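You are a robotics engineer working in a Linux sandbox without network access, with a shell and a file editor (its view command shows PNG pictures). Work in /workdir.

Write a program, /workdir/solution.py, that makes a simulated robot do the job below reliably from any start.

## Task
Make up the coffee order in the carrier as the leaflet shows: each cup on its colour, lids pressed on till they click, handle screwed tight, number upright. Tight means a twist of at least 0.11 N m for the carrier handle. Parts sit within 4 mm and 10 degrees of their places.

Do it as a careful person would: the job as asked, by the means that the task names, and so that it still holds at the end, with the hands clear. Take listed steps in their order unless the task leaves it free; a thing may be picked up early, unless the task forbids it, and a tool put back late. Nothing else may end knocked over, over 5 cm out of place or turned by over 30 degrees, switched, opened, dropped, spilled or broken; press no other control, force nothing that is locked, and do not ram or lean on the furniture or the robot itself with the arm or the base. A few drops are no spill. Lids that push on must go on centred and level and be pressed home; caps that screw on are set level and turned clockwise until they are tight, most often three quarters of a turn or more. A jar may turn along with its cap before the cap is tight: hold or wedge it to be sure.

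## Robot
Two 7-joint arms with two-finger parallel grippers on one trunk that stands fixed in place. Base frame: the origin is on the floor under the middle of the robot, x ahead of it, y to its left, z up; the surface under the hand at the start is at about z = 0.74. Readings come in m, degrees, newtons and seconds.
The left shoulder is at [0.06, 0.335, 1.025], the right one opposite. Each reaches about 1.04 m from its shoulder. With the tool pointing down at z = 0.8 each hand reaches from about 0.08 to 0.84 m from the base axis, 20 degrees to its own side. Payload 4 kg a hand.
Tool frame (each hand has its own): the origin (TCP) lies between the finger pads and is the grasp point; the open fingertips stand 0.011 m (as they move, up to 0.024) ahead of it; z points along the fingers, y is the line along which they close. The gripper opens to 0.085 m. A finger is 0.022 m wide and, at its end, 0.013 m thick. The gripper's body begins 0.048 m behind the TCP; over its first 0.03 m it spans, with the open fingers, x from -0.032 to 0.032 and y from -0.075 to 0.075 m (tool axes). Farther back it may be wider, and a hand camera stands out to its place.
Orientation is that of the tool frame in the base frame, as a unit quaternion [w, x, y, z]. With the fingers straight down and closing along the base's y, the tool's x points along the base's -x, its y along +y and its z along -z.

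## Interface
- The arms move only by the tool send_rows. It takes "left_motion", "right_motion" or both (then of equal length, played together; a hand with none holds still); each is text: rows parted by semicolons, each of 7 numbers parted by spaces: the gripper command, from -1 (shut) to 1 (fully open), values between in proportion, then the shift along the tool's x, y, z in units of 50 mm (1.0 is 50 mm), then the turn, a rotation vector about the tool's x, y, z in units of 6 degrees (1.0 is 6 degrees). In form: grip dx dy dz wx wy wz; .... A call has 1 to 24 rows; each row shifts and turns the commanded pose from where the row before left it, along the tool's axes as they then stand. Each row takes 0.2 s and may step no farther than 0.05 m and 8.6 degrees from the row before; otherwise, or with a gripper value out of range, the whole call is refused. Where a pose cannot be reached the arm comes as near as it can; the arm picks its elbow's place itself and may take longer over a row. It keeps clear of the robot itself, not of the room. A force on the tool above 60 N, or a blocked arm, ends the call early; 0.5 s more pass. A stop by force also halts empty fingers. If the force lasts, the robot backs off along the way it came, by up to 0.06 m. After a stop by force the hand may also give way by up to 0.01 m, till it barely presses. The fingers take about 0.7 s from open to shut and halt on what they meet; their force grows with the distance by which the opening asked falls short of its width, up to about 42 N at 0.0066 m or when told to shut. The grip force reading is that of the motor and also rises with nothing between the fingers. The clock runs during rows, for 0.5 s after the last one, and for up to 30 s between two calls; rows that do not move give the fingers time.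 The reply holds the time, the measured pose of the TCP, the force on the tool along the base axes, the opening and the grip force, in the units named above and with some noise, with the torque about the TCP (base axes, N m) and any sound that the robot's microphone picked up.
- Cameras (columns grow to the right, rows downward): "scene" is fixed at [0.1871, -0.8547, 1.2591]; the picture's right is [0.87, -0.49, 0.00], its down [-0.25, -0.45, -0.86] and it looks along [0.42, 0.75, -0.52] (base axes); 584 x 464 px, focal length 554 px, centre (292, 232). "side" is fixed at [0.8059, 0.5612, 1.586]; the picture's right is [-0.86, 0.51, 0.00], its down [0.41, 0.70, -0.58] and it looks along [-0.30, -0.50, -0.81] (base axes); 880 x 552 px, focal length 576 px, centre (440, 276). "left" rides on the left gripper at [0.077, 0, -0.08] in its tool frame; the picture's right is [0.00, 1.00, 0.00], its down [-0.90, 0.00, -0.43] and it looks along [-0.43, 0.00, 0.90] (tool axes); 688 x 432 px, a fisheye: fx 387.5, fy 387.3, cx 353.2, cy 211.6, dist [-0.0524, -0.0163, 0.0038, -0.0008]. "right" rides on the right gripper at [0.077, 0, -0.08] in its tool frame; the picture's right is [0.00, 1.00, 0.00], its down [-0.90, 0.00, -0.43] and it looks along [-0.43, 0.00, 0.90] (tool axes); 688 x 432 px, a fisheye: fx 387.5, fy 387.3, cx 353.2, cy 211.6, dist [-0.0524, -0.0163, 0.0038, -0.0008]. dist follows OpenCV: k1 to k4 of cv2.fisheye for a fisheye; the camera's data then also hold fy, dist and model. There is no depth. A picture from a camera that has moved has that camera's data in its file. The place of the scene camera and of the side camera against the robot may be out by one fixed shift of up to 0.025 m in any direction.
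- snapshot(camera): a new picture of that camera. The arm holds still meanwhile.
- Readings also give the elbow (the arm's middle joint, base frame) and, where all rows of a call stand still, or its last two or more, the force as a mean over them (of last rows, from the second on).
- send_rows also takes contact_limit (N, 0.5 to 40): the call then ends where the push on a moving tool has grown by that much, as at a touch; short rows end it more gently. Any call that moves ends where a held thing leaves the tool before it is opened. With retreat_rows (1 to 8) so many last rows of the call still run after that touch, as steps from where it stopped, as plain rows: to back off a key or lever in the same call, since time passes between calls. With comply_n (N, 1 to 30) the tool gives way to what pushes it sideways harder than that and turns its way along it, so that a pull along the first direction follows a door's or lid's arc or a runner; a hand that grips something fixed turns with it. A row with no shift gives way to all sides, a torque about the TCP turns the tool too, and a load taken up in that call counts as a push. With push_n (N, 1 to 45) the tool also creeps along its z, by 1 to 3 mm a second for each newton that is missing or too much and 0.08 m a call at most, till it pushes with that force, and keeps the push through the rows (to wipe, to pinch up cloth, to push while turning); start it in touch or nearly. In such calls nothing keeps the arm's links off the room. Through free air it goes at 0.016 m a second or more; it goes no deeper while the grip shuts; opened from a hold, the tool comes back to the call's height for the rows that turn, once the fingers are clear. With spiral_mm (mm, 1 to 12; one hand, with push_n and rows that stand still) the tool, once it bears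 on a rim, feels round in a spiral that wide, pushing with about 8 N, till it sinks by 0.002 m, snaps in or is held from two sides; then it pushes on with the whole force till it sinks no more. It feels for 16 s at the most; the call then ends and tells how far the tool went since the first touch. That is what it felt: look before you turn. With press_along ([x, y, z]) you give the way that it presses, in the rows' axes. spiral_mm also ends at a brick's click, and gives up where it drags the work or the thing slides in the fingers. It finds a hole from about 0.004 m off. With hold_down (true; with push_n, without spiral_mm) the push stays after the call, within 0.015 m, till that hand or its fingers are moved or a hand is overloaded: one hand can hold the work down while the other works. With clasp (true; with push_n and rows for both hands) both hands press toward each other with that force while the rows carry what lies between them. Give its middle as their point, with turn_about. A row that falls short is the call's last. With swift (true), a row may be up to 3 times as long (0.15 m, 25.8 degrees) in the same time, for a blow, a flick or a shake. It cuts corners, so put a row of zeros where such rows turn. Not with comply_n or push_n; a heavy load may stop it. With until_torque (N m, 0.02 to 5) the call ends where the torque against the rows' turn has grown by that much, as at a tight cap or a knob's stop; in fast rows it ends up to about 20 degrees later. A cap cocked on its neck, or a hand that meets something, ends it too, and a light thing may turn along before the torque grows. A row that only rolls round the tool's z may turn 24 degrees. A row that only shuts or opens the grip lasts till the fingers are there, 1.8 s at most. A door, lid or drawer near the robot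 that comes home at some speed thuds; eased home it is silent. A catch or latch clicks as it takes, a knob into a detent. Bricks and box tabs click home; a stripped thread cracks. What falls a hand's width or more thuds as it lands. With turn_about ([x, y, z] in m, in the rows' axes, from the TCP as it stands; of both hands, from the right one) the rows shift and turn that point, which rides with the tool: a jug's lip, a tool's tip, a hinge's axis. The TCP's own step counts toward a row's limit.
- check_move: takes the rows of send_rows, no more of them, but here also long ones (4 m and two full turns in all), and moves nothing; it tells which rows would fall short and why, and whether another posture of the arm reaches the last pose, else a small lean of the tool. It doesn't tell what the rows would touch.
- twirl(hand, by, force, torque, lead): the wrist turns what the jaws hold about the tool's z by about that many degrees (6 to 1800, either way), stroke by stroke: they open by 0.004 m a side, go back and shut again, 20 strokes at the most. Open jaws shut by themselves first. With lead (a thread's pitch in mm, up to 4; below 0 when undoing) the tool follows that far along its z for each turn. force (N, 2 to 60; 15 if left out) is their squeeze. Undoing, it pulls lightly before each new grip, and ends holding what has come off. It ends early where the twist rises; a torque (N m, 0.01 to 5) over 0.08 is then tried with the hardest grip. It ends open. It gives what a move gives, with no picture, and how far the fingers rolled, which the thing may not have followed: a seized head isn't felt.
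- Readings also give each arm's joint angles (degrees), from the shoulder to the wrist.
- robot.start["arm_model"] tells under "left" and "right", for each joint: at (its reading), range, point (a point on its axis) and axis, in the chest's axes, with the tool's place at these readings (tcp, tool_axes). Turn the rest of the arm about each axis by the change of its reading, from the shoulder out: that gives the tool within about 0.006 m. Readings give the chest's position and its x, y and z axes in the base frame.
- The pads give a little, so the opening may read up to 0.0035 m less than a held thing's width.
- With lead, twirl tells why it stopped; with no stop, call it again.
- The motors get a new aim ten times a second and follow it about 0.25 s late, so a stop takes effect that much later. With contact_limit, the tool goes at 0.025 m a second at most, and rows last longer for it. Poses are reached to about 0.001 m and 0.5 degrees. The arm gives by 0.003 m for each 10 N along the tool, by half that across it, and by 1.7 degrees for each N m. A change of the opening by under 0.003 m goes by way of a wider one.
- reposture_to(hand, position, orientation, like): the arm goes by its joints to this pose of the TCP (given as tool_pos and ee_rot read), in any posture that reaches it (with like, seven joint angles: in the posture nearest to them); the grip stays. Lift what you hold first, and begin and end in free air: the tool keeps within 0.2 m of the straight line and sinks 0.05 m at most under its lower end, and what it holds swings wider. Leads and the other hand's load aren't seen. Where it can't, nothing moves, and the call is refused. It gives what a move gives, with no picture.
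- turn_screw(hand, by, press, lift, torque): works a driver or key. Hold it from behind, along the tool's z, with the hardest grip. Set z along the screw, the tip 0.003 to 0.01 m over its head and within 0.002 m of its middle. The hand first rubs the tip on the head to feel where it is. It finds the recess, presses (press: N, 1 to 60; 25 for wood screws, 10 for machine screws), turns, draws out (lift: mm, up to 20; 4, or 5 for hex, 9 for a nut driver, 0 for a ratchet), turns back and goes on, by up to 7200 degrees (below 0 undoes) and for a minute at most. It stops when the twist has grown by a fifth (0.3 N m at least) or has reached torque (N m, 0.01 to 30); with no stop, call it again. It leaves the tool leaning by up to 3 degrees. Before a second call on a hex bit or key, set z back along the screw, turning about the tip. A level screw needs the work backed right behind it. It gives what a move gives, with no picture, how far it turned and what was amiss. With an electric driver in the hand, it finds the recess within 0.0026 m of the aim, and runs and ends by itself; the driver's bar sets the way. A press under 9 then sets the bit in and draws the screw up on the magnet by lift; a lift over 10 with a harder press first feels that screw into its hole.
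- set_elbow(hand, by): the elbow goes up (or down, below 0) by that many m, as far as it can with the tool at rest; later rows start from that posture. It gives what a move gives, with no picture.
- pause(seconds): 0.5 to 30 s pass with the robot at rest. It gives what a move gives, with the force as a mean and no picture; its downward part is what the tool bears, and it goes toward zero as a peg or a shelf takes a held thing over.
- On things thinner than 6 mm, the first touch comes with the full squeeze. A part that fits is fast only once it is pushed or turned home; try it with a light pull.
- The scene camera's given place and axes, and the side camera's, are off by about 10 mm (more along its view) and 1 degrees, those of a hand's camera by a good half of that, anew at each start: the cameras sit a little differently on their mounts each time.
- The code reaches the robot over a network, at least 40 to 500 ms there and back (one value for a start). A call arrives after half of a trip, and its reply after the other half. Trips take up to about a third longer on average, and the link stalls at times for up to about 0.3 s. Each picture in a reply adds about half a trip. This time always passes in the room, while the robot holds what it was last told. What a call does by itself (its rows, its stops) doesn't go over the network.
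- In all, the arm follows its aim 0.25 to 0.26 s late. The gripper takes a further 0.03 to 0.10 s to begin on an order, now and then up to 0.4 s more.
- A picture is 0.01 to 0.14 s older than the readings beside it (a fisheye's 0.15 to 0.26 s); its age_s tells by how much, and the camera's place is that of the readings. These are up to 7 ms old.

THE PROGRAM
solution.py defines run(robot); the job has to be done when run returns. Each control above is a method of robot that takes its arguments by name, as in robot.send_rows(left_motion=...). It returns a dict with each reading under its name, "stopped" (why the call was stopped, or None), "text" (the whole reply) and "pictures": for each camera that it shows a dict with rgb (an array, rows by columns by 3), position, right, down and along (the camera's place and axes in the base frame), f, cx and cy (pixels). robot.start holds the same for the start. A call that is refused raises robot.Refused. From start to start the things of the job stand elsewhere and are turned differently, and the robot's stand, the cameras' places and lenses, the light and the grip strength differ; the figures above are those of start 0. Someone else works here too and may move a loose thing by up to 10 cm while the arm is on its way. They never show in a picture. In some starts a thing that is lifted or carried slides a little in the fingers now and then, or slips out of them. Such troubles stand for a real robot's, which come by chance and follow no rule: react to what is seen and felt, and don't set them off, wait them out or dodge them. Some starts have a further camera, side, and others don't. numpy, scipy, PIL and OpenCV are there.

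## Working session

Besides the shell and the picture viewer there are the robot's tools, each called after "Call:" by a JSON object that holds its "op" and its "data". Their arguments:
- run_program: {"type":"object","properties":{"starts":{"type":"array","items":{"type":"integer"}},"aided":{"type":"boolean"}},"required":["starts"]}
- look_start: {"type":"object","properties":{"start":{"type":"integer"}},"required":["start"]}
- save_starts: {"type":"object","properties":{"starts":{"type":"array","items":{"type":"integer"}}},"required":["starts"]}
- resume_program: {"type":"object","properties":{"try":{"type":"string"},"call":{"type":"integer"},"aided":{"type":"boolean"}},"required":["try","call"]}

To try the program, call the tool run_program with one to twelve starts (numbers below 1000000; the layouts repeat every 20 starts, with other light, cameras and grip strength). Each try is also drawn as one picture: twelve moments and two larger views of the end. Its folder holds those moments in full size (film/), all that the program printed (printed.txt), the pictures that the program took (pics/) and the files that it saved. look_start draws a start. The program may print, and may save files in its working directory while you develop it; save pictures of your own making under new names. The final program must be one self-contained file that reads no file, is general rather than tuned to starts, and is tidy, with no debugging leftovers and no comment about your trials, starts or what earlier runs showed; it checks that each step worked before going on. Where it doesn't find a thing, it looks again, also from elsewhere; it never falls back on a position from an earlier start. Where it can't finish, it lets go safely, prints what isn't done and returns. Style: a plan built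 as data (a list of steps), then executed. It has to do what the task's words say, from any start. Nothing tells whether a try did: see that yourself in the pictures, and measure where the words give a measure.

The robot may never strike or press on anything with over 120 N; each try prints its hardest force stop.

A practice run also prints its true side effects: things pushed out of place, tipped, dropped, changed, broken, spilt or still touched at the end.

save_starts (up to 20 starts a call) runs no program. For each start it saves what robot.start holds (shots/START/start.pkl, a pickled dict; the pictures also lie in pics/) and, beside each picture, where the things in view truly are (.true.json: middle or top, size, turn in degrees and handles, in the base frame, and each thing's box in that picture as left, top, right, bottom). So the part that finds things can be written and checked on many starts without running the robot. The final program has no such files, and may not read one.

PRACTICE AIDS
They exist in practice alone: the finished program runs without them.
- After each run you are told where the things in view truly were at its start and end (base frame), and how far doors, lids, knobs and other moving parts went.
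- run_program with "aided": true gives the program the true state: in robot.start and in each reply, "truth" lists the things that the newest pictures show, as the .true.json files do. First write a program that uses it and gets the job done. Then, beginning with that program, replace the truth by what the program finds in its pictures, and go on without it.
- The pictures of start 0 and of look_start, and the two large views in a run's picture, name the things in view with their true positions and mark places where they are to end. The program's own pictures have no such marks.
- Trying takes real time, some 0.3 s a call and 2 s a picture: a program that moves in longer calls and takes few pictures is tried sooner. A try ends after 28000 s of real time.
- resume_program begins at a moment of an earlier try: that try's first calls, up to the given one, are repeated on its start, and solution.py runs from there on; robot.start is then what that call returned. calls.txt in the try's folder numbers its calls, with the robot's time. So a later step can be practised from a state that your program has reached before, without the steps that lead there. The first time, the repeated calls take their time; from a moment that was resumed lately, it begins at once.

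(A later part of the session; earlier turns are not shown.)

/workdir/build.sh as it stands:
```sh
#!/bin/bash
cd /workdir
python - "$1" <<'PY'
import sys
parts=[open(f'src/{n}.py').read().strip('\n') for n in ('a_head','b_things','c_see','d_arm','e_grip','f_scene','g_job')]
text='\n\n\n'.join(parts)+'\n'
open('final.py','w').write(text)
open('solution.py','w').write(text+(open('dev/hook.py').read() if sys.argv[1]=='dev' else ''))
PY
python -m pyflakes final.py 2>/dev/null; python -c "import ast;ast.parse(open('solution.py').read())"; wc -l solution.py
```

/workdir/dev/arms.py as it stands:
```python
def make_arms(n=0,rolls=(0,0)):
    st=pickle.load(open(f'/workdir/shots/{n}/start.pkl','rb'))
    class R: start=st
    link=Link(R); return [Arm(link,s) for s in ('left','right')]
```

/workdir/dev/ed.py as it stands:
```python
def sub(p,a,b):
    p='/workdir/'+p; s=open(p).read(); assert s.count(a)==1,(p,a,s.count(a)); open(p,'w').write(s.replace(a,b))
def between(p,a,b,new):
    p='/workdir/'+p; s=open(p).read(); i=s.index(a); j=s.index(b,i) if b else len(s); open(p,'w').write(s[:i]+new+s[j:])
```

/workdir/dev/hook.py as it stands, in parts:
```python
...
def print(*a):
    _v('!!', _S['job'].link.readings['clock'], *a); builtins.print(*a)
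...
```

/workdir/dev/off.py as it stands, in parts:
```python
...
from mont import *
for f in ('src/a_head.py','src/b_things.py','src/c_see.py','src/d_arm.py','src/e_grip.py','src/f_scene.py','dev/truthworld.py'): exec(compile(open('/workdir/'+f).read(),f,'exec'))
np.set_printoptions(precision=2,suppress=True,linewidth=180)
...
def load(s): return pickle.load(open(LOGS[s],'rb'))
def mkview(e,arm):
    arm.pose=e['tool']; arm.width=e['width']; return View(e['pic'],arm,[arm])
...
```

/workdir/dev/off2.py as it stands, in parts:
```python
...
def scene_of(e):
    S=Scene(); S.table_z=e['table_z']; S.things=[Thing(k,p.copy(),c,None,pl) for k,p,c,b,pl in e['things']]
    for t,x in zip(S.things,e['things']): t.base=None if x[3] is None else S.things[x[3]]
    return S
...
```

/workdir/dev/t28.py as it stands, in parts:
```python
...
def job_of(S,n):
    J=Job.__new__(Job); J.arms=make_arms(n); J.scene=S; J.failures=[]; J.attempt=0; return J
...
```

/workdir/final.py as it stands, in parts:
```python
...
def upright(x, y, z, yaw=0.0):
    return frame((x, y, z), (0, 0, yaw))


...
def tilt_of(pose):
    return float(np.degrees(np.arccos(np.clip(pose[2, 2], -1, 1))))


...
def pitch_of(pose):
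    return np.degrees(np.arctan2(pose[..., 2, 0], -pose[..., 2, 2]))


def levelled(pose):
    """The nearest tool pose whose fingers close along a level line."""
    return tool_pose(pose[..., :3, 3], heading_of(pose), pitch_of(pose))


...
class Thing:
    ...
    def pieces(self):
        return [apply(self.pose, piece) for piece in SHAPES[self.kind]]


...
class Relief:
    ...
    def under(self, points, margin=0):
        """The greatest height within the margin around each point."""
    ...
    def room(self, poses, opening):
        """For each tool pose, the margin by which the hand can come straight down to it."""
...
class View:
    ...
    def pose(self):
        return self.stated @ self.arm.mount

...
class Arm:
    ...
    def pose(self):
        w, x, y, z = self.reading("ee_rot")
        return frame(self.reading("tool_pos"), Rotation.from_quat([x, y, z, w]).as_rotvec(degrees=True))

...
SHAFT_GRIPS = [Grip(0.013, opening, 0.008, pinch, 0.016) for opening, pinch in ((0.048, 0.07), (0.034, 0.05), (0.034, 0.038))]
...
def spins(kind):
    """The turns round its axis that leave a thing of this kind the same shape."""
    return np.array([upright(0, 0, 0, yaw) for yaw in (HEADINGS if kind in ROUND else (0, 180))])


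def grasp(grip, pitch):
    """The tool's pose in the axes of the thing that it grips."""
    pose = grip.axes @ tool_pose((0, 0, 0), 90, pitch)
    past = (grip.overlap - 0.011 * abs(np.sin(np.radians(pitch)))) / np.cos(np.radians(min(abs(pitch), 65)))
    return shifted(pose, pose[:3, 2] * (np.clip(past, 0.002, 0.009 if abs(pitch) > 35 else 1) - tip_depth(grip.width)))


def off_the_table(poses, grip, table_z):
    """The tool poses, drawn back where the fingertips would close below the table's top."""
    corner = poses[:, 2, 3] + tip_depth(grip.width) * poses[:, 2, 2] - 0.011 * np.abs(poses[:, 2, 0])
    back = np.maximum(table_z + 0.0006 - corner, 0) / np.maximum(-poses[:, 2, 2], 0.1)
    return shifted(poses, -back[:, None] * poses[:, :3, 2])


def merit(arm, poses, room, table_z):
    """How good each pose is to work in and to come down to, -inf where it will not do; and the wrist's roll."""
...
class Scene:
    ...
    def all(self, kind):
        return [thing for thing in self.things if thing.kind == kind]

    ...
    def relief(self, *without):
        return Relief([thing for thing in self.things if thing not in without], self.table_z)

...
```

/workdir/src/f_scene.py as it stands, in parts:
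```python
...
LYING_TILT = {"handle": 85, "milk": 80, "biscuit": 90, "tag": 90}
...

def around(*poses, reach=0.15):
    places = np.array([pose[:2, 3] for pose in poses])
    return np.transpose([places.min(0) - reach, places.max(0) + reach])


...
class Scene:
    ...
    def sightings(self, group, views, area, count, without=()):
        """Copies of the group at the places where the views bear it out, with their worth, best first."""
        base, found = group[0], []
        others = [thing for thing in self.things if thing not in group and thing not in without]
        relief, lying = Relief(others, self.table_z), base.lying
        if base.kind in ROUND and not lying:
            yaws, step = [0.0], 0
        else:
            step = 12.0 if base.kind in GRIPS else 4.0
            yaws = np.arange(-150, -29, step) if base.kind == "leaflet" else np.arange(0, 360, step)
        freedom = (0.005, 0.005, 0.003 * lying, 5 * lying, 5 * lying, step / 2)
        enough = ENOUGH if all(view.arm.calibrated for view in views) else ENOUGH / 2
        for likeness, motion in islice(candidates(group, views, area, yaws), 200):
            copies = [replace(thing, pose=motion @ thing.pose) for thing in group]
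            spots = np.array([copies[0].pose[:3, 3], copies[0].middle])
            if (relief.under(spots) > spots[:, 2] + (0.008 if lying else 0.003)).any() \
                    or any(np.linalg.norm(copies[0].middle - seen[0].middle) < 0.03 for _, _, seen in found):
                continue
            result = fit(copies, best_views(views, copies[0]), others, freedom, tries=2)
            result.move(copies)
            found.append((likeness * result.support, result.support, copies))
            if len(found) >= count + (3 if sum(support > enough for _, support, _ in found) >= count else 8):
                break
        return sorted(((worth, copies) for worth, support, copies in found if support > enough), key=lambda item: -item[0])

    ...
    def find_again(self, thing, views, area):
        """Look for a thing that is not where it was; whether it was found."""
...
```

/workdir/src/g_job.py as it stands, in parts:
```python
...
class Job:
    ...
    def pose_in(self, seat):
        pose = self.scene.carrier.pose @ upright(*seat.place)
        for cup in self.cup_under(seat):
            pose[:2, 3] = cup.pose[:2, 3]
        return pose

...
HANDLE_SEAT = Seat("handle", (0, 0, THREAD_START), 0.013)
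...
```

```bash
cd /workdir && ./build.sh dev; for s in 1022 182 242; do echo == $s; awk '/stock/,/twist/' runs/033_start$s/verbose.txt | grep -v "track carrier True" | cut -c1-170 | sed 's/stock.*handle/handle/' ; done
```

```text
1825 solution.py
== 1022
  stock True 0.7394 carrier[0.577 0.033 0.754] leaflet[ 0.855 -0.042  0.872] caddy[ 0.65  -0.35   0.756] tag[ 0.655 -0.308  0.783] biscuit[ 0.647 -0.379  0.783] biscuit[ 
DETOUR handle [ 0.43  -0.353  0.752] tilt 72>72 right p-18 score 3.7
  look 16 right 156.6 [ 0.578 -0.368  0.909] h-162 p-18 [  16   29   37  103  -41   43 -118]
     track handle True [0.81] by [-0.   0.1  0.4] err [-0.7 -0.4 -0.3] tilt 71.2/71
  look 17 right 160.0 [ 0.579 -0.369  0.812] h-162 p-19 [   8   38   26  109  -56   30 -102]
     track handle True [0.8] by [-0.4 -0.   0.9] err [-1.1 -0.4  0.5] tilt 71.3/71
    gripped 0.0129 30.2
  look 18 right 165.7 [ 0.579 -0.369  0.779] h-161 p-19 [  4  41  21 109 -61  25 -96]
    > send_rows 174.1 ['stopped in row 5 (right hand): ']
  look 19 right 183.9 [0.61  0.048 0.947] h35 p10 [ 29  47 -10  54   8  68  -3]
  look 20 right 189.1 [ 0.535 -0.363  0.979] h-3 p10 [-4 19  0 96  0 53  1]
     find_again handle True [0.11, 0.08, 0.14, 0.03, 0.45, 0.07, 0.1, 0.17, 0.52, 0.16, 0.09, 0.09] by [  5.  -10.6   0.2] err [ 3.6 -4.3 14.4] tilt 70.4/86
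!! 189.1 set the handle on its thread: a handle had to be set aside first
handle ->  (0, 0, 0.017) right p-43 score 2.9 189.1
  look 21 right 201.3 [ 0.434 -0.254  0.911] h90 p-44 [ 29  38 -12  98  39  81  29]
     track handle False [0.28] by [0. 0. 0.] err [ 3.6 -4.3 14.4] tilt 70.4/86
  look 22 right 205.4 [ 0.436 -0.254  0.832] h90 p-43 [ 30  46 -11 100  41  72  22]
     track handle False [0.17] by [0. 0. 0.] err [ 3.6 -4.3 14.4] tilt 70.4/86
!! 205.4 set the handle on its thread: the handle has been moved
  look 23 right 216.4 [0.612 0.038 0.946] h10 p10 [ 34  46  -2  54   6  69 -27]
  look 24 right 221.5 [ 0.462 -0.316  0.976] h-21 p10 [ 12  11   8 109   3  51 -27]
     find_again handle True [0.18, 0.11, 0.6, 0.04, 0.11, 0.12, 0.45, 0.11, 0.04, 0.24] by [ -4.4   4.  -15.4] err [-0.8 -0.3 -1. ] tilt 87.5/86
handle ->  (0, 0, 0.017) right p42 score 1.5 221.5
  look 25 right 231.7 [ 0.43  -0.247  0.908] h-90 p42 [  63   41   39  100   13   67 -124]
     track handle True [0.61] by [ 0.8 -0.7 -0.8] err [-0.  -1.  -1.8] tilt 88.6/86
  look 26 right 234.8 [ 0.43  -0.248  0.803] h-90 p44 [  61   54   36  101    9   56 -128]
     track handle True [0.59] by [-1.2 -0.6 -3. ] err [-1.2 -1.5 -4.7] tilt 90.6/86
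    gripped 0.037 28.7
  look 27 right 241.6 [ 0.429 -0.248  0.767] h-90 p46 [  61   59   35  100    8   54 -130]
  look 28 right 249.0 [0.597 0.02  0.921] h-71 p-45 [  9  54  -8  60 -39  73 -71]
     track_held handle None ['slide 0.3 x0.0 t0.3', 0.55] by [-0.6 -0.6 -0.3] err [-1.9  3.8 -0.9] tilt 0.1/4
    > send_rows 255.3 ['stopped in row 6 (right hand): ']
    lowered [-0.1 -0.2  0. ] 255.3
  look 29 right 258.2 [0.598 0.021 0.908] h-70 p-45 [  9  55  -8  60 -39  73 -70]
     track handle True [0.75] by [-0.6  1.4  0. ] err [-1.4  1.8 -1.1] tilt 0.0/0
  look 30 right 276.8 [0.587 0.04  0.91 ] h171 p0 [ 19  61 -52  46  43  86 116]
     track handle True [0.78] by [ 0.9 -1.   0. ] err [ 0.2 -0.5 -1.1] tilt 0.0/0
  look 31 right 280.1 [0.591 0.035 0.908] h170 p-0 [ 18  61 -51  46  43  86 116]
     track handle True [0.71] by [ 0. -0.  0.] err [ 0.3 -0.6 -1.1] tilt 0.0/0
    gripped 0.0375 25.1
    twist 0.010 roll 5 [-0.6, -2.0, 8.7] [0.5913 0.0362 0.8717]
== 182
  stock True 0.74 carrier[0.576 0.033 0.755] leaflet[ 0.855 -0.038  0.873] caddy[ 0.65  -0.349  0.757] tag[ 0.655 -0.307  0.784] biscuit[ 0.646 -0.378  0.784] biscuit[ 0.
DETOUR handle [ 0.429 -0.352  0.753] tilt 72>72 right p-18 score 2.9
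  look 16 right 156.8 [ 0.58 -0.37  0.91] h-162 p-19 [   0   26   13  103  -24   36 -132]
     track handle True [0.78] by [ 0.3  0.3 -0. ] err [-0.7  0.6 -0. ] tilt 71.6/71
  look 17 right 159.9 [ 0.578 -0.368  0.812] h-161 p-18 [  -6   36    4  108  -31   21 -124]
     track handle True [0.76] by [-0.6  0.   0. ] err [-1.3  0.6  0. ] tilt 70.3/71
    gripped 0.0128 23.2
  look 18 right 166.3 [ 0.578 -0.368  0.779] h-161 p-20 [ -12   40   -3  111  -34   13 -118]
    > send_rows 174.7 ['stopped in row 5 (right hand): ']
  look 19 right 184.5 [0.606 0.048 0.95 ] h34 p10 [ 19  51 -40  54  33  73 -17]
  look 20 right 189.7 [ 0.538 -0.36   0.981] h-3 p10 [-31  24 -39  94  19  57 -16]
     find_again handle True [0.12, 0.08, 0.15, 0.45, 0.08, 0.16, 0.2, 0.53, 0.13, 0.09, 0.18] by [ 1.5 -8.1  0.4] err [ 0.8 -3.1 15.2] tilt 70.8/86
!! 189.7 set the handle on its thread: a handle had to be set aside first
handle ->  (0, 0, 0.017) right p-44 score 2.8 189.7
  look 21 right 201.0 [ 0.432 -0.252  0.908] h89 p-44 [ 11  46 -43  96  51  95  14]
     track handle False [0.25] by [0. 0. 0.] err [ 0.8 -3.1 15.2] tilt 70.8/86
  look 22 right 203.9 [ 0.432 -0.251  0.831] h88 p-44 [ 13  54 -40  99  55  88   7]
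     track handle False [0.11] by [0. 0. 0.] err [ 0.8 -3.1 15.2] tilt 70.8/86
!! 203.9 set the handle on its thread: the handle has been moved
  look 23 right 213.6 [0.611 0.041 0.944] h10 p10 [ 22  51 -34  53  32  74 -41]
  look 24 right 218.6 [ 0.457 -0.317  0.973] h-21 p10 [-22  13 -32 109  15  51 -39]
     find_again handle True [0.15, 0.13, 0.65, 0.09, 0.19, 0.29, 0.46, 0.16] by [ -1.8   3.3 -15.3] err [-1.1  0.3 -0.1] tilt 87.3/86
handle ->  (0, 0, 0.017) right p42 score 1.5 218.6
  look 25 right 227.9 [ 0.429 -0.241  0.911] h-90 p42 [  41   36    4   98   30   76 -143]
     track handle True [0.61] by [ 0.2 -0.2 -1. ] err [-0.9  0.  -1.1] tilt 88.2/86
  look 26 right 231.1 [ 0.428 -0.243  0.803] h-90 p43 [  42   49    5  101   32   63 -151]
     track handle True [0.59] by [-0.3  0.2  0.6] err [-1.3  0.2 -0.6] tilt 87.4/86
    gripped 0.0372 21.8
  look 27 right 238.5 [ 0.429 -0.244  0.769] h-90 p43 [  42   52    5  101   32   59 -153]
  look 28 right 245.6 [0.595 0.027 0.923] h-71 p-45 [ -2  59 -40  59 -11  66 -87]
     track_held handle None ['slide 0.3 x-0.3 t0.3', 0.74] by [-0.8 -0.8  0. ] err [-0.7 -0.1  0.9] tilt 1.0/1
    > send_rows 255.0 ['stopped in row 5 (right hand): ']
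    lowered [ 0.1 -0.6  0.4] 255.0
  look 29 right 257.9 [0.594 0.028 0.909] h-71 p-44 [ -1  60 -38  60 -11  65 -86]
     track handle True [0.8] by [-0.5  1.   0. ] err [-1.2  1.4 -0.5] tilt 0.0/0
  look 30 right 276.9 [0.59  0.036 0.91 ] h170 p-0 [ 18  60 -51  46  43  86 115]
     track handle True [0.76] by [ 0.4 -0.2  0. ] err [-0.5  0.6 -0.5] tilt 0.0/0
  look 31 right 280.0 [0.591 0.037 0.907] h170 p-0 [ 19  61 -51  46  43  86 116]
     track handle True [0.77] by [ 0.1 -0.1  0. ] err [-0.3  0.7 -0.5] tilt 0.0/0
    gripped 0.0376 21.6
    twist 0.020 roll 3 [-0.2, -0.4, 9.5] [0.5919 0.0373 0.873 ]
== 242
  stock True 0.7405 carrier[0.576 0.034 0.755] leaflet[ 0.855 -0.04   0.873] caddy[ 0.65  -0.348  0.757] tag[ 0.655 -0.307  0.784] biscuit[ 0.647 -0.378  0.784] biscuit[ 
DETOUR handle [ 0.39  -0.352  0.753] tilt 71>71 right p-19 score 2.6
  look 16 right 149.5 [ 0.58  -0.369  0.911] h-162 p-19 [  18   30   40  103  -43   44 -116]
     track handle True [0.81] by [-0.1 -0.5 -0. ] err [-0.7  0.2  1. ] tilt 71.1/71
  look 17 right 153.3 [ 0.58  -0.366  0.814] h-162 p-19 [  11   38   29  109  -58   32 -101]
     track handle True [0.78] by [-0.6  0.1  0.6] err [-1.3  0.3  1.6] tilt 71.4/71
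    gripped 0.013 28.4
  look 18 right 159.8 [ 0.578 -0.369  0.78 ] h-161 p-19 [  6  42  24 110 -64  28 -93]
    > send_rows 167.8 ['stopped in row 5 (right hand): ']
  look 19 right 177.4 [0.606 0.049 0.947] h35 p10 [31 46 -7 55  6 68 -3]
  look 20 right 182.5 [ 0.523 -0.362  1.   ] h-3 p10 [-1 16  3 96 -1 56  2]
     find_again handle False [0.13, 0.27, 0.21, 0.11, 0.14, 0.16, 0.28, 0.23, 0.07, 0.26, 0.09, 0.38, 0.08, 0.19] by [0. 0. 0.] err [-1.3  6.6 15.5] tilt 71.4/86
  look 21 right 190.5 [ 0.497 -0.328  1.   ] h67 p10 [-15  18 -12  94  -6  64  73]
     find_again handle True [0.18, 0.06, 0.15, 0.18, 0.61, 0.36, 0.13, 0.15, 0.48, 0.16, 0.22, 0.1] by [  0.1  -6.6 -14.8] err [-1.2  0.1  0.7] tilt 85.0/86
!! 190.5 set the handle on its thread: a handle had to be set aside first
handle ->  (0, 0, 0.017) right p-30 score 1.6 190.5
  look 22 right 202.3 [ 0.391 -0.247  0.912] h89 p-30 [ 25  27 -13 108  30  69  33]
     track handle True [0.72] by [ 0.2  0.3 -0.2] err [-0.9  0.4  0.5] tilt 86.7/86
  look 23 right 205.6 [ 0.389 -0.246  0.808] h90 p-32 [ 29  40 -10 112  38  56  22]
     track handle True [0.82] by [0.1 0.1 0.7] err [-0.8  0.5  1.2] tilt 86.8/86
     track handle True [0.82] by [0. 0. 0.] err [-0.8  0.5  1.2] tilt 86.8/86
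    gripped 0.0376 27.2
  look 24 right 211.7 [ 0.39  -0.247  0.773] h90 p-32 [ 30  44  -8 113  40  51  18]
  look 25 right 218.6 [0.595 0.026 0.921] h109 p55 [-10  69 -57  60  -3  64  91]
     track_held handle None ['slide 0.0 x-0.0 t0.0', 0.73] by [-0.7  1.  -0. ] err [-0.4  0.   0.9] tilt 0.3/0
    > send_rows 227.0 ['stopped in row 6 (right hand): ']
    lowered [-0.6 -0.7  0.6] 227.0
  look 26 right 229.9 [0.596 0.024 0.909] h109 p55 [-10  70 -57  60  -2  64  92]
     track handle True [0.8] by [-0.1  0.4  0. ] err [ 0.1 -0.1 -0. ] tilt 0.0/0
  look 27 right 236.1 [0.591 0.036 0.91 ] h170 p0 [ 21  58 -39  45  32  84 120]
     track handle True [0.71] by [0.5 0.1 0. ] err [-0.   0.4 -0. ] tilt 0.0/0
  look 28 right 239.6 [0.591 0.037 0.908] h170 p-0 [ 21  58 -39  46  32  83 120]
     track handle True [0.69] by [-0.   0.1  0. ] err [ 0.3  0.2 -0. ] tilt 0.0/0
    gripped 0.0379 23.2
    twist 0.025 roll 10 [-0.9, -1.0, 8.2] [0.5917 0.036  0.8732]
```

```bash
cd /workdir && cat > dev/t42.py <<'EOF'
__name__='x'
exec(open('/workdir/dev/t28.py').read())
for run in ('033_start1022','033_start162','033_start182','033_start202','033_start222','033_start242'):
    L=load(run); S=scene_of(L[16]); del L; th=S.all('handle')[0]; J=job_of(S,2); R=S.relief(th); print(run,round(tilt_of(th.pose),1))
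    lean=np.degrees(np.arctan2(th.pose[2,1],th.pose[2,0])); turns=np.array([upright(0,0,0,lean+s) for s in (-90,90)])
    for g in SHAFT_GRIPS:
        r=[]
        for p in (-66,-62,-59,-55,55,59,62,66):
            tk=off_the_table(levelled(th.pose@turns@grasp(g,p)),g,S.table_z); rm=R.room(tk,g.opening)
            pu=levelled(J.pose_in(HANDLE_SEAT)@spins('handle')@grasp(g,p)); pr=R.room(pu,0.058); m=merit(J.arms[1],pu,pr,S.table_z)[0]
            r+=[(p,round(b*1000),round(float(m.max()),1)) for a,b in zip(pitch_of(tk),rm) if b>0 and abs(a)<60]
        print('  ',g.pinch,r)
EOF
python dev/t42.py
```

```text
033_start1022 71.6
   0.07 []
   0.05 []
   0.038 [(-66, 4, -inf), (-62, 4, 1.3), (-59, 4, 2.2), (59, 4, 3.0), (62, 4, 3.0), (66, 4, 2.2)]
033_start162 71.5
   0.07 []
   0.05 [(-66, 2, 2.2), (-55, 2, 3.0), (55, 2, 3.0), (66, 2, 3.0)]
   0.038 [(-66, 8, -inf), (-62, 8, 1.3), (-59, 4, 2.2), (-55, 4, 3.0), (55, 4, 3.0), (59, 4, 3.0), (62, 8, 3.0), (66, 8, 2.2)]
033_start182 71.6
   0.07 []
   0.05 [(-59, 2, 3.0), (59, 2, 3.0)]
   0.038 [(-66, 8, -inf), (-62, 4, 1.3), (-59, 2, 2.2), (59, 2, 3.0), (62, 4, 3.0), (66, 8, 2.2)]
033_start202 72.2
   0.07 []
   0.05 [(-59, 2, 3.0), (59, 2, 3.0)]
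   0.038 [(-66, 4, -inf), (-62, 4, 1.3), (-59, 2, 2.2), (59, 2, 3.0), (62, 4, 3.0), (66, 4, 2.2)]
033_start222 71.4
   0.07 []
   0.05 []
   0.038 [(-66, 4, -inf), (-62, 4, 1.3), (-59, 2, 2.2), (59, 2, 3.0), (62, 4, 3.0), (66, 4, 2.2)]
033_start242 71.4
   0.07 []
   0.05 [(-59, 2, 3.0), (59, 2, 3.0)]
   0.038 [(-66, 8, -inf), (-62, 4, 1.3), (-59, 4, 2.2), (59, 4, 3.0), (62, 4, 3.0), (66, 8, 2.2)]
```

```bash
cd /workdir && python - <<'EOF'
import sys; sys.path.insert(0,'dev')
from ed import *
sub('src/f_scene.py','''            found.append((likeness * result.support, result.support, copies))
''','''            support = 0.0 if afloat(copies[0], relief) else result.support
            found.append((likeness * support, support, copies))
''')
sub('src/f_scene.py','''def around(*poses''','''def afloat(thing, relief):
    """Whether the thing would lean with nothing there to lean on."""
    return thing.lying and tilt_of(thing.pose) < LYING_TILT[thing.kind] - 9 \\
        and not relief.under(np.vstack(thing.pieces()), 0.004).any()


def around(*poses''')
EOF
./build.sh dev; cat > dev/t43.py <<'EOF'
__name__='x'
exec(open('/workdir/dev/t28.py').read())
for run,ns in (('033_start1022',[20]),('033_start182',[20]),('033_start242',[20]),('033_start202',[20]),('033_start222',[20]),('033_start1022',list(range(16))),('033_start162',list(range(16)))):
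    L=load(run); e=L[ns[-1]]; vs=[mkview(L[n],L=L) for n in ns]; S=scene_of(L[max(ns[-1],16)]); th=S.all('handle')[0]; SUP.clear()
    ok=S.find_again(th,vs,around(th.pose)); print(run,len(ns),ok,th.middle,round(tilt_of(th.pose)),SUP,[(t['centre'],t['tilt']) for t in L[max(ns[-1],16)]['truth'] if 'handle' in t['name']]); del L,vs
EOF
python dev/t43.py
```

```text
1832 solution.py
033_start1022 1 False [ 0.43  -0.299  0.77 ] 72 [0.13, 0.19, 0.41, 0.05, 0.3, 0.07, 0.48, 0.12] [([0.431, -0.305, 0.756], 86)]
033_start182 1 True [ 0.431 -0.303  0.757] 83 [0.13, 0.07, 0.49, 0.09, 0.24, 0.19, 0.55, 0.15, 0.18, 0.3] [([0.43, -0.303, 0.756], 86)]
033_start242 1 False [ 0.39  -0.297  0.771] 71 [0.13, 0.26, 0.11, 0.1, 0.03, 0.12, 0.22, 0.28, 0.11, 0.04, 0.18, 0.1] [([0.391, -0.304, 0.756], 86)]
033_start202 1 False [ 0.429 -0.298  0.77 ] 72 [0.08, 0.25, 0.15, 0.22, 0.39, 0.03, 0.1, 0.24, 0.08] [([0.429, -0.305, 0.756], 86)]
033_start222 1 True [ 0.43  -0.304  0.756] 85 [0.11, 0.16, 0.57, 0.05, 0.15, 0.05, 0.52, 0.11, 0.21, 0.06] [([0.431, -0.303, 0.756], 86)]
033_start1022 16 True [ 0.601 -0.362  0.77 ] 72 [0.21, 0.04, 0.16, 0.13, 0.04, 0.44, 0.27, 0.19, 0.75, 0.28, 0.11] [([0.602, -0.361, 0.77], 71)]
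033_start162 16 True [ 0.602 -0.363  0.772] 72 [0.06, 0.13, 0.15, 0.01, 0.39, 0.29, 0.17, 0.58, 0.09, 0.15] [([0.602, -0.361, 0.77], 71)]
```

Call:
{"op": "run_program", "data": {"starts": [135,136,137,138,139,140,141,143,144,145,146,147], "aided": true}}

```text
start 135: the simulator could not run this start; take another

start 136: the program did not end by itself; ended at 103 s after 57 calls; force stops 0; side effects: none; picture: runs/034_start136/film.png
truly, at the start (base frame, m): cup carrier middle [0.459, -0.026, 0.754], turned -93.0 degrees; red espresso cup middle [0.667, 0.025, 0.771], turned 124.0 degrees; green espresso cup middle [0.475, 0.191, 0.771], turned -41.0 degrees; blue espresso cup middle [0.619, 0.149, 0.771], turned -2.0 degrees; yellow espresso cup middle [0.545, 0.308, 0.771], turned -27.0 degrees; milk portion middle [0.608, 0.412, 0.753], turned -21.0 degrees; wrapped biscuit middle [0.642, -0.28, 0.784], turned -82.0 degrees; milk portion middle [0.655, 0.22, 0.753], turned 112.0 degrees; wrapped biscuit middle [0.651, -0.345, 0.784], turned -82.0 degrees; number tag middle [0.632, -0.209, 0.784], turned -82.0 degrees; espresso lid middle [0.5, -0.273, 0.748], turned -86.0 degrees; espresso lid middle [0.413, -0.435, 0.748], turned 48.0 degrees; espresso lid middle [0.53, -0.435, 0.748], turned -109.0 degrees; espresso lid middle [0.749, -0.352, 0.748], turned -172.0 degrees; carrier handle middle [0.438, -0.232, 0.797], turned 166.0 degrees; wooden caddy middle [0.638, -0.251, 0.755], turned -82.0 degrees
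truly, at the end (base frame, m): cup carrier middle [0.459, -0.026, 0.754], turned -93.0 degrees; red espresso cup middle [0.667, 0.025, 0.771], turned 124.0 degrees; green espresso cup middle [0.475, 0.191, 0.771], turned -41.0 degrees; blue espresso cup middle [0.619, 0.149, 0.771], turned -2.0 degrees; yellow espresso cup middle [0.545, 0.308, 0.771], turned -27.0 degrees; milk portion middle [0.608, 0.412, 0.753], turned -21.0 degrees; wrapped biscuit middle [0.642, -0.28, 0.784], turned -82.0 degrees; milk portion middle [0.655, 0.22, 0.753], turned 112.0 degrees; wrapped biscuit middle [0.651, -0.345, 0.784], turned -82.0 degrees; number tag middle [0.632, -0.209, 0.784], turned -82.0 degrees; espresso lid middle [0.5, -0.273, 0.748], turned -86.0 degrees; espresso lid middle [0.413, -0.435, 0.748], turned 48.0 degrees; espresso lid middle [0.53, -0.435, 0.748], turned -109.0 degrees; espresso lid middle [0.749, -0.352, 0.748], turned -172.0 degrees; carrier handle middle [0.438, -0.232, 0.797], turned 166.0 degrees; wooden caddy middle [0.638, -0.251, 0.755], turned -82.0 degrees

start 137: the simulator could not run this start; take another

start 138: the program ran to its end; ended at 1435 s after 523 calls; force stops 0; side effects: none; picture: runs/034_start138/film.png
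truly, at the start (base frame, m): cup carrier middle [0.545, 0.058, 0.754], turned -89.0 degrees; red espresso cup middle [0.596, 0.305, 0.771], turned 81.0 degrees; green espresso cup middle [0.707, 0.231, 0.771], turned -95.0 degrees; blue espresso cup middle [0.422, 0.327, 0.771], turned -11.0 degrees; yellow espresso cup middle [0.547, 0.455, 0.771], turned 148.0 degrees; milk portion middle [0.694, 0.019, 0.753], turned 24.0 degrees; wrapped biscuit middle [0.76, -0.213, 0.784], turned -85.0 degrees; milk portion middle [0.692, 0.376, 0.753], turned 99.0 degrees; wrapped biscuit middle [0.766, -0.277, 0.784], turned -85.0 degrees; number tag middle [0.753, -0.141, 0.784], turned -85.0 degrees; espresso lid middle [0.448, -0.242, 0.748], turned 73.0 degrees; espresso lid middle [0.514, -0.435, 0.748], turned 88.0 degrees; espresso lid middle [0.607, -0.156, 0.748], turned -122.0 degrees; espresso lid middle [0.571, -0.341, 0.748], turned 31.0 degrees; carrier handle middle [0.505, -0.348, 0.797], turned -179.0 degrees; wooden caddy middle [0.757, -0.183, 0.755], turned -85.0 degrees
truly, at the end (base frame, m): cup carrier middle [0.548, 0.057, 0.754], turned -90.0 degrees; red espresso cup middle [0.606, 0.131, 0.776], turned 31.0 degrees; green espresso cup middle [0.607, -0.018, 0.776], turned -123.0 degrees; blue espresso cup middle [0.519, 0.13, 0.776], turned -74.0 degrees; yellow espresso cup middle [0.519, -0.017, 0.776], turned 57.0 degrees; milk portion middle [0.506, 0.056, 0.758], turned -16.0 degrees; wrapped biscuit middle [0.463, -0.018, 0.775], turned -90.0 degrees; milk portion middle [0.621, 0.057, 0.758], turned 63.0 degrees; wrapped biscuit middle [0.462, 0.131, 0.775], turned -89.0 degrees; number tag middle [0.461, 0.056, 0.775], turned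 -90.0 degrees; espresso lid middle [0.519, 0.13, 0.81], turned 159.0 degrees; espresso lid middle [0.519, -0.017, 0.81], turned 177.0 degrees; espresso lid middle [0.606, 0.131, 0.81], turned -93.0 degrees; espresso lid middle [0.607, -0.018, 0.81], turned 102.0 degrees; carrier handle middle [0.563, 0.057, 0.809], turned -139.0 degrees
put in the number tag: the right hand did not arrive: stopped in row 7 (right hand): the held thing left the tool; the commanded pose is now the measured one
The order is made up.

start 139: the program ran to its end; ended at 1396 s after 430 calls; force stops 0; side effects: none; picture: runs/034_start139/film.png
truly, at the start (base frame, m): cup carrier middle [0.417, 0.099, 0.754], turned -12.0 degrees; red espresso cup middle [0.353, 0.328, 0.771], turned 131.0 degrees; green espresso cup middle [0.631, 0.471, 0.771], turned -45.0 degrees; blue espresso cup middle [0.453, 0.435, 0.771], turned 147.0 degrees; yellow espresso cup middle [0.518, 0.294, 0.771], turned 79.0 degrees; milk portion middle [0.629, 0.086, 0.753], turned -138.0 degrees; wrapped biscuit middle [0.58, -0.2, 0.784], turned -90.0 degrees; milk portion middle [0.588, 0.369, 0.753], turned -177.0 degrees; wrapped biscuit middle [0.58, -0.265, 0.784], turned -90.0 degrees; number tag middle [0.58, -0.128, 0.784], turned -90.0 degrees; espresso lid middle [0.45, -0.166, 0.748], turned -104.0 degrees; espresso lid middle [0.381, -0.371, 0.748], turned 154.0 degrees; espresso lid middle [0.731, -0.232, 0.748], turned -103.0 degrees; espresso lid middle [0.464, -0.27, 0.748], turned 105.0 degrees; carrier handle middle [0.595, -0.009, 0.797], turned 11.0 degrees; wooden caddy middle [0.58, -0.17, 0.755], turned -90.0 degrees
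truly, at the end (base frame, m): cup carrier middle [0.42, 0.111, 0.754], turned -14.0 degrees; red espresso cup middle [0.362, 0.187, 0.776], turned 107.0 degrees; green espresso cup middle [0.505, 0.151, 0.776], turned -119.0 degrees; blue espresso cup middle [0.34, 0.1, 0.776], turned 122.0 degrees; yellow espresso cup middle [0.485, 0.065, 0.776], turned 45.0 degrees; milk portion middle [0.437, 0.182, 0.758], turned -102.0 degrees; wrapped biscuit middle [0.327, 0.047, 0.775], turned -14.0 degrees; milk portion middle [0.41, 0.07, 0.758], turned 69.0 degrees; wrapped biscuit middle [0.472, 0.011, 0.775], turned -14.0 degrees; number tag middle [0.399, 0.028, 0.775], turned -15.0 degrees; espresso lid middle [0.505, 0.151, 0.81], turned -39.0 degrees; espresso lid middle [0.362, 0.187, 0.81], turned -130.0 degrees; espresso lid middle [0.485, 0.065, 0.81], turned -67.0 degrees; espresso lid middle [0.34, 0.1, 0.81], turned -169.0 degrees; carrier handle middle [0.423, 0.126, 0.809], turned 34.0 degrees
The order is made up.

start 140: the simulator could not run this start; take another

start 141: the simulator could not run this start; take another

start 143: the simulator could not run this start; take another

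start 144: the simulator could not run this start; take another

start 145: the program ran to its end; ended at 1308 s after 469 calls; force stops 0; side effects: none; picture: runs/034_start145/film.png
truly, at the start (base frame, m): cup carrier middle [0.549, -0.02, 0.754], turned -90.0 degrees; red espresso cup middle [0.561, 0.186, 0.771], turned -44.0 degrees; green espresso cup middle [0.583, 0.45, 0.771], turned 122.0 degrees; blue espresso cup middle [0.705, 0.394, 0.771], turned -61.0 degrees; yellow espresso cup middle [0.594, 0.287, 0.771], turned -125.0 degrees; milk portion middle [0.647, 0.142, 0.753], turned -46.0 degrees; wrapped biscuit middle [0.708, -0.234, 0.784], turned -102.0 degrees; milk portion middle [0.706, 0.227, 0.753], turned -138.0 degrees; wrapped biscuit middle [0.694, -0.297, 0.784], turned -102.0 degrees; number tag middle [0.723, -0.163, 0.784], turned -102.0 degrees; espresso lid middle [0.467, -0.215, 0.748], turned 80.0 degrees; espresso lid middle [0.479, -0.325, 0.748], turned -163.0 degrees; espresso lid middle [0.595, -0.234, 0.748], turned 162.0 degrees; espresso lid middle [0.62, -0.404, 0.748], turned -23.0 degrees; carrier handle middle [0.733, 0.056, 0.797], turned 36.0 degrees; wooden caddy middle [0.714, -0.205, 0.755], turned -102.0 degrees
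truly, at the end (base frame, m): cup carrier middle [0.548, -0.022, 0.754], turned -90.0 degrees; red espresso cup middle [0.608, 0.051, 0.776], turned -54.0 degrees; green espresso cup middle [0.607, -0.097, 0.776], turned 33.0 degrees; blue espresso cup middle [0.52, 0.052, 0.776], turned -131.0 degrees; yellow espresso cup middle [0.519, -0.096, 0.776], turned -145.0 degrees; milk portion middle [0.505, -0.021, 0.758], turned -116.0 degrees; wrapped biscuit middle [0.463, 0.053, 0.775], turned -91.0 degrees; milk portion middle [0.622, -0.022, 0.758], turned 172.0 degrees; wrapped biscuit middle [0.462, -0.097, 0.775], turned -91.0 degrees; number tag middle [0.462, -0.021, 0.775], turned -90.0 degrees; espresso lid middle [0.607, -0.097, 0.81], turned 130.0 degrees; espresso lid middle [0.519, -0.096, 0.81], turned -94.0 degrees; espresso lid middle [0.608, 0.051, 0.81], turned -138.0 degrees; espresso lid middle [0.52, 0.052, 0.81], turned 57.0 degrees; carrier handle middle [0.563, -0.022, 0.809], turned 28.0 degrees
The order is made up.

start 146: the simulator could not run this start; take another

start 147: the program ran to its end; ended at 1406 s after 504 calls; force stops 0; side effects: none; picture: runs/034_start147/film.png
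truly, at the start (base frame, m): cup carrier middle [0.474, -0.082, 0.754], turned 81.0 degrees; red espresso cup middle [0.398, 0.176, 0.771], turned -66.0 degrees; green espresso cup middle [0.411, 0.348, 0.771], turned -33.0 degrees; blue espresso cup middle [0.658, 0.187, 0.771], turned -53.0 degrees; yellow espresso cup middle [0.673, 0.028, 0.771], turned 18.0 degrees; milk portion middle [0.548, 0.23, 0.753], turned -174.0 degrees; wrapped biscuit middle [0.649, -0.413, 0.784], turned -93.0 degrees; milk portion middle [0.76, 0.253, 0.753], turned -151.0 degrees; wrapped biscuit middle [0.645, -0.478, 0.784], turned -93.0 degrees; number tag middle [0.653, -0.342, 0.784], turned -93.0 degrees; espresso lid middle [0.511, -0.53, 0.748], turned -63.0 degrees; espresso lid middle [0.39, -0.545, 0.748], turned 94.0 degrees; espresso lid middle [0.667, -0.076, 0.748], turned 126.0 degrees; espresso lid middle [0.556, -0.346, 0.748], turned 164.0 degrees; carrier handle middle [0.449, -0.424, 0.797], turned 0.0 degrees; wooden caddy middle [0.65, -0.383, 0.755], turned -93.0 degrees
truly, at the end (base frame, m): cup carrier middle [0.48, -0.08, 0.754], turned 81.0 degrees; red espresso cup middle [0.41, -0.145, 0.776], turned -95.0 degrees; green espresso cup middle [0.432, 0.003, 0.776], turned -111.0 degrees; blue espresso cup middle [0.497, -0.157, 0.776], turned -92.0 degrees; yellow espresso cup middle [0.519, -0.011, 0.776], turned 10.0 degrees; milk portion middle [0.521, -0.087, 0.758], turned -162.0 degrees; wrapped biscuit middle [0.576, -0.021, 0.775], turned 81.0 degrees; milk portion middle [0.407, -0.068, 0.758], turned 131.0 degrees; wrapped biscuit middle [0.553, -0.166, 0.775], turned 82.0 degrees; number tag middle [0.565, -0.093, 0.775], turned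 82.0 degrees; espresso lid middle [0.497, -0.157, 0.81], turned 42.0 degrees; espresso lid middle [0.432, 0.003, 0.81], turned -144.0 degrees; espresso lid middle [0.519, -0.011, 0.81], turned 137.0 degrees; espresso lid middle [0.41, -0.145, 0.81], turned -126.0 degrees; carrier handle middle [0.465, -0.078, 0.809], turned 43.0 degrees; hazelnut syrup bottle middle [0.5, 0.75, 0.812], turned -90.0 degrees
press the lids on: the lid has been moved
The order is made up.
```

```bash
cd /workdir; ls -la runs/ | grep 034; ls -la runs/034_start136 | head; tail -3 runs/034_start136/calls.txt; cat runs/034_start136/printed.txt; tail -5 runs/034_start136/verbose.txt | cut -c1-200; free -m; df -h /workdir /tmp; cat /sys/fs/cgroup/memory.events /sys/fs/cgroup/memory.max /sys/fs/cgroup/memory.peak 2>/dev/null; dmesg 2>/dev/null | tail -5; ps aux --sort=-rss | head -5 | cut -c1-200; du -sh runs
```

```text
drwxr-xr-x   4 agent agent 4096 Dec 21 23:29 034_start135
drwxr-xr-x   4 agent agent 4096 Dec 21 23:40 034_start136
drwxr-xr-x   4 agent agent 4096 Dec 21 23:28 034_start137
drwxr-xr-x   4 agent agent 4096 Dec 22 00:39 034_start138
drwxr-xr-x   4 agent agent 4096 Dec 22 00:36 034_start139
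drwxr-xr-x   4 agent agent 4096 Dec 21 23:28 034_start140
drwxr-xr-x   4 agent agent 4096 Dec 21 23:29 034_start141
drwxr-xr-x   4 agent agent 4096 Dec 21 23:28 034_start143
drwxr-xr-x   4 agent agent 4096 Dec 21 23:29 034_start144
drwxr-xr-x   4 agent agent 4096 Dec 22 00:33 034_start145
drwxr-xr-x   4 agent agent 4096 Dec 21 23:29 034_start146
drwxr-xr-x   4 agent agent 4096 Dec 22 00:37 034_start147
total 1492
drwxr-xr-x   4 agent agent    4096 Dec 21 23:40 .
drwxr-xr-x 107 agent agent    4096 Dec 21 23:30 ..
-rw-r--r--   1 agent agent    1133 Jan  1  1970 calls.txt
drwxr-xr-x   2 agent agent    4096 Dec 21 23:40 film
-rw-r--r--   1 agent agent 1405128 Jan  1  1970 film.png
drwxr-xr-x   2 agent agent    4096 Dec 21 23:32 pics
-rw-r--r--   1 agent agent       0 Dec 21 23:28 printed.txt
-rw-r--r--   1 agent agent   94039 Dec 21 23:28 solution.py
-rw-r--r--   1 agent agent    1453 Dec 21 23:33 verbose.txt
55 99.7 s check_move
56 103.1 s send_rows
57 103.1 s snapshot
  look 13 left 94.7 [ 0.459 -0.021  0.912] h-82 p15 [ 23  31 -18  93  -1  45  44]
  look 14 left 99.0 [ 0.525 -0.023  0.971] h4 p-0 [ 41  40   9  60  -6  78 -36]
  look 15 left 103.1 [0.461 0.026 0.914] h89 p-5 [  53   33   29   90  -22   59 -105]
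  calibrated left 4 0.94 [3.7 3.6 9.1] [-0.35  0.2  -0.47]
     find_again leaflet True [0.59, 0.41, 0.35, 0.26] by [-5.9 -5.1 -1.6] 
               total        used        free      shared  buff/cache   available
Mem:            3987         379        3338          13         509        3607
Swap:              0           0           0
Filesystem      Size  Used Avail Use% Mounted on
/dev/vda        252G  7.3G   74G   9% /
/dev/vda        252G  7.3G   74G   9% /
USER       PID %CPU %MEM    VSZ   RSS TTY      STAT START   TIME COMMAND
root         1  0.7  0.3  68116 13432 ?        S<Ll Dec21   3:34 /process_api --firecracker-init --addr 0.0.0.0:2024 --max-ws-buffer-size 32768 --block-local-connections --log-vsock-port 5002 --contro
agent    31737  0.0  0.1   7112  4228 ?        R    00:39   0:00 ps aux --sort=-rss
agent    31739  0.0  0.0   7696  3308 ?        S    00:39   0:00 cut -c1-200
5.4G	runs
```

```bash
cd /workdir && grep -nE "stock|calibrated|look 1[4-9] " runs/034_start139/verbose.txt | cut -c1-600; for r in runs/03[1-4]*; do [ -f $r/calls.txt ] && python - $r <<'EOF'
import sys
rows=[l.split() for l in open(f'{sys.argv[1]}/calls.txt') if l[0].isdigit()]
d=[float(b[1])-float(a[1]) for a,b in zip(rows,rows[1:]) if b[3]=='snapshot']; big=max(float(b[1])-float(a[1]) for a,b in zip(rows,rows[1:]))
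print(sys.argv[1][5:],round(sorted(d)[len(d)//2],2),round(big),end=' | ')
EOF
done
```

```text
13:  calibrated right 4 0.95 [ 1.5  3.1 12.6] [-0.71 -0.45 -0.38]
16:  look 14 left 203.9 [0.48  0.115 0.972] h14 p-0 [ 17  26 -14  86   6  67 -46]
17:  look 15 left 214.4 [0.409 0.153 0.915] h99 p-5 [  24   18    2  110   -7   48 -117]
18:  calibrated left 4 0.95 [ 4.3  1.1 -3.6] [-0.25  0.   -0.65]
20:  stock True 0.7402 carrier[0.416 0.1   0.755] leaflet[0.809 0.14  0.873] caddy[ 0.58  -0.168  0.757] tag[ 0.58  -0.126  0.784] biscuit[ 0.58  -0.198  0.784] biscuit[ 0.58  -0.263  0.784] lid[ 0.451 -0.165  0.748] lid[ 0.465 -0.269  0.748] lid[ 0.732 -0.23   0.748] lid[ 0.382 -0.37   0.748] milk[0.629 0.087 0.753] milk[0.587 0.369 0.753] handle[ 0.595 -0.006  0.798] green cup[0.628 0.472 0.771] blue cup[0.45  0.435 0.771] yellow cup[0.516 0.295 0.771] red cup[0.351 0.328 0.771]
22:  look 16 right 257.6 [ 0.596 -0.006  0.911] h30 p0 [ 20  52 -27  53  21  78 -12]
24:  look 17 right 263.1 [ 0.595 -0.009  0.891] h30 p0 [ 19  53 -27  56  22  74 -12]
27:  look 18 right 271.9 [ 0.596 -0.008  0.856] h30 p0 [ 19  55 -27  58  24  70 -14]
28:  look 19 right 280.6 [0.42  0.114 0.921] h48 p-0 [ 35  45 -32  68  23  72 -18]
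031_start128 0.2 30 | 031_start129 0.1 30 | 031_start130 0.4 31 | 031_start131 0.2 30 | 031_start132 0.3 30 | 031_start133 0.1 30 | 031_start134 0.3 30 | 031_start142 0.2 30 | 032_start1015 0.1 30 | 032_start1016 0.2 30 | 032_start1017 0.1 30 | 032_start1018 0.2 30 | 032_start1019 0.1 30 | 032_start1020 0.1 30 | 032_start1021 0.1 30 | 032_start1022 0.3 30 | 032_start1023 0.1 30 | 032_start1024 0.1 30 | 033_start1022 0.3 30 | 033_start162 0.2 30 | 033_start182 0.3 30 | 033_start202 0.1 30 | 033_start222 0.3 30 | 033_start242 0.2 30 | 034_start136 0.1 19 | 034_start138 0.9 30 | 034_start139 1.1 30 | 034_start145 0.9 30 | 034_start147 0.8 30 | 
```

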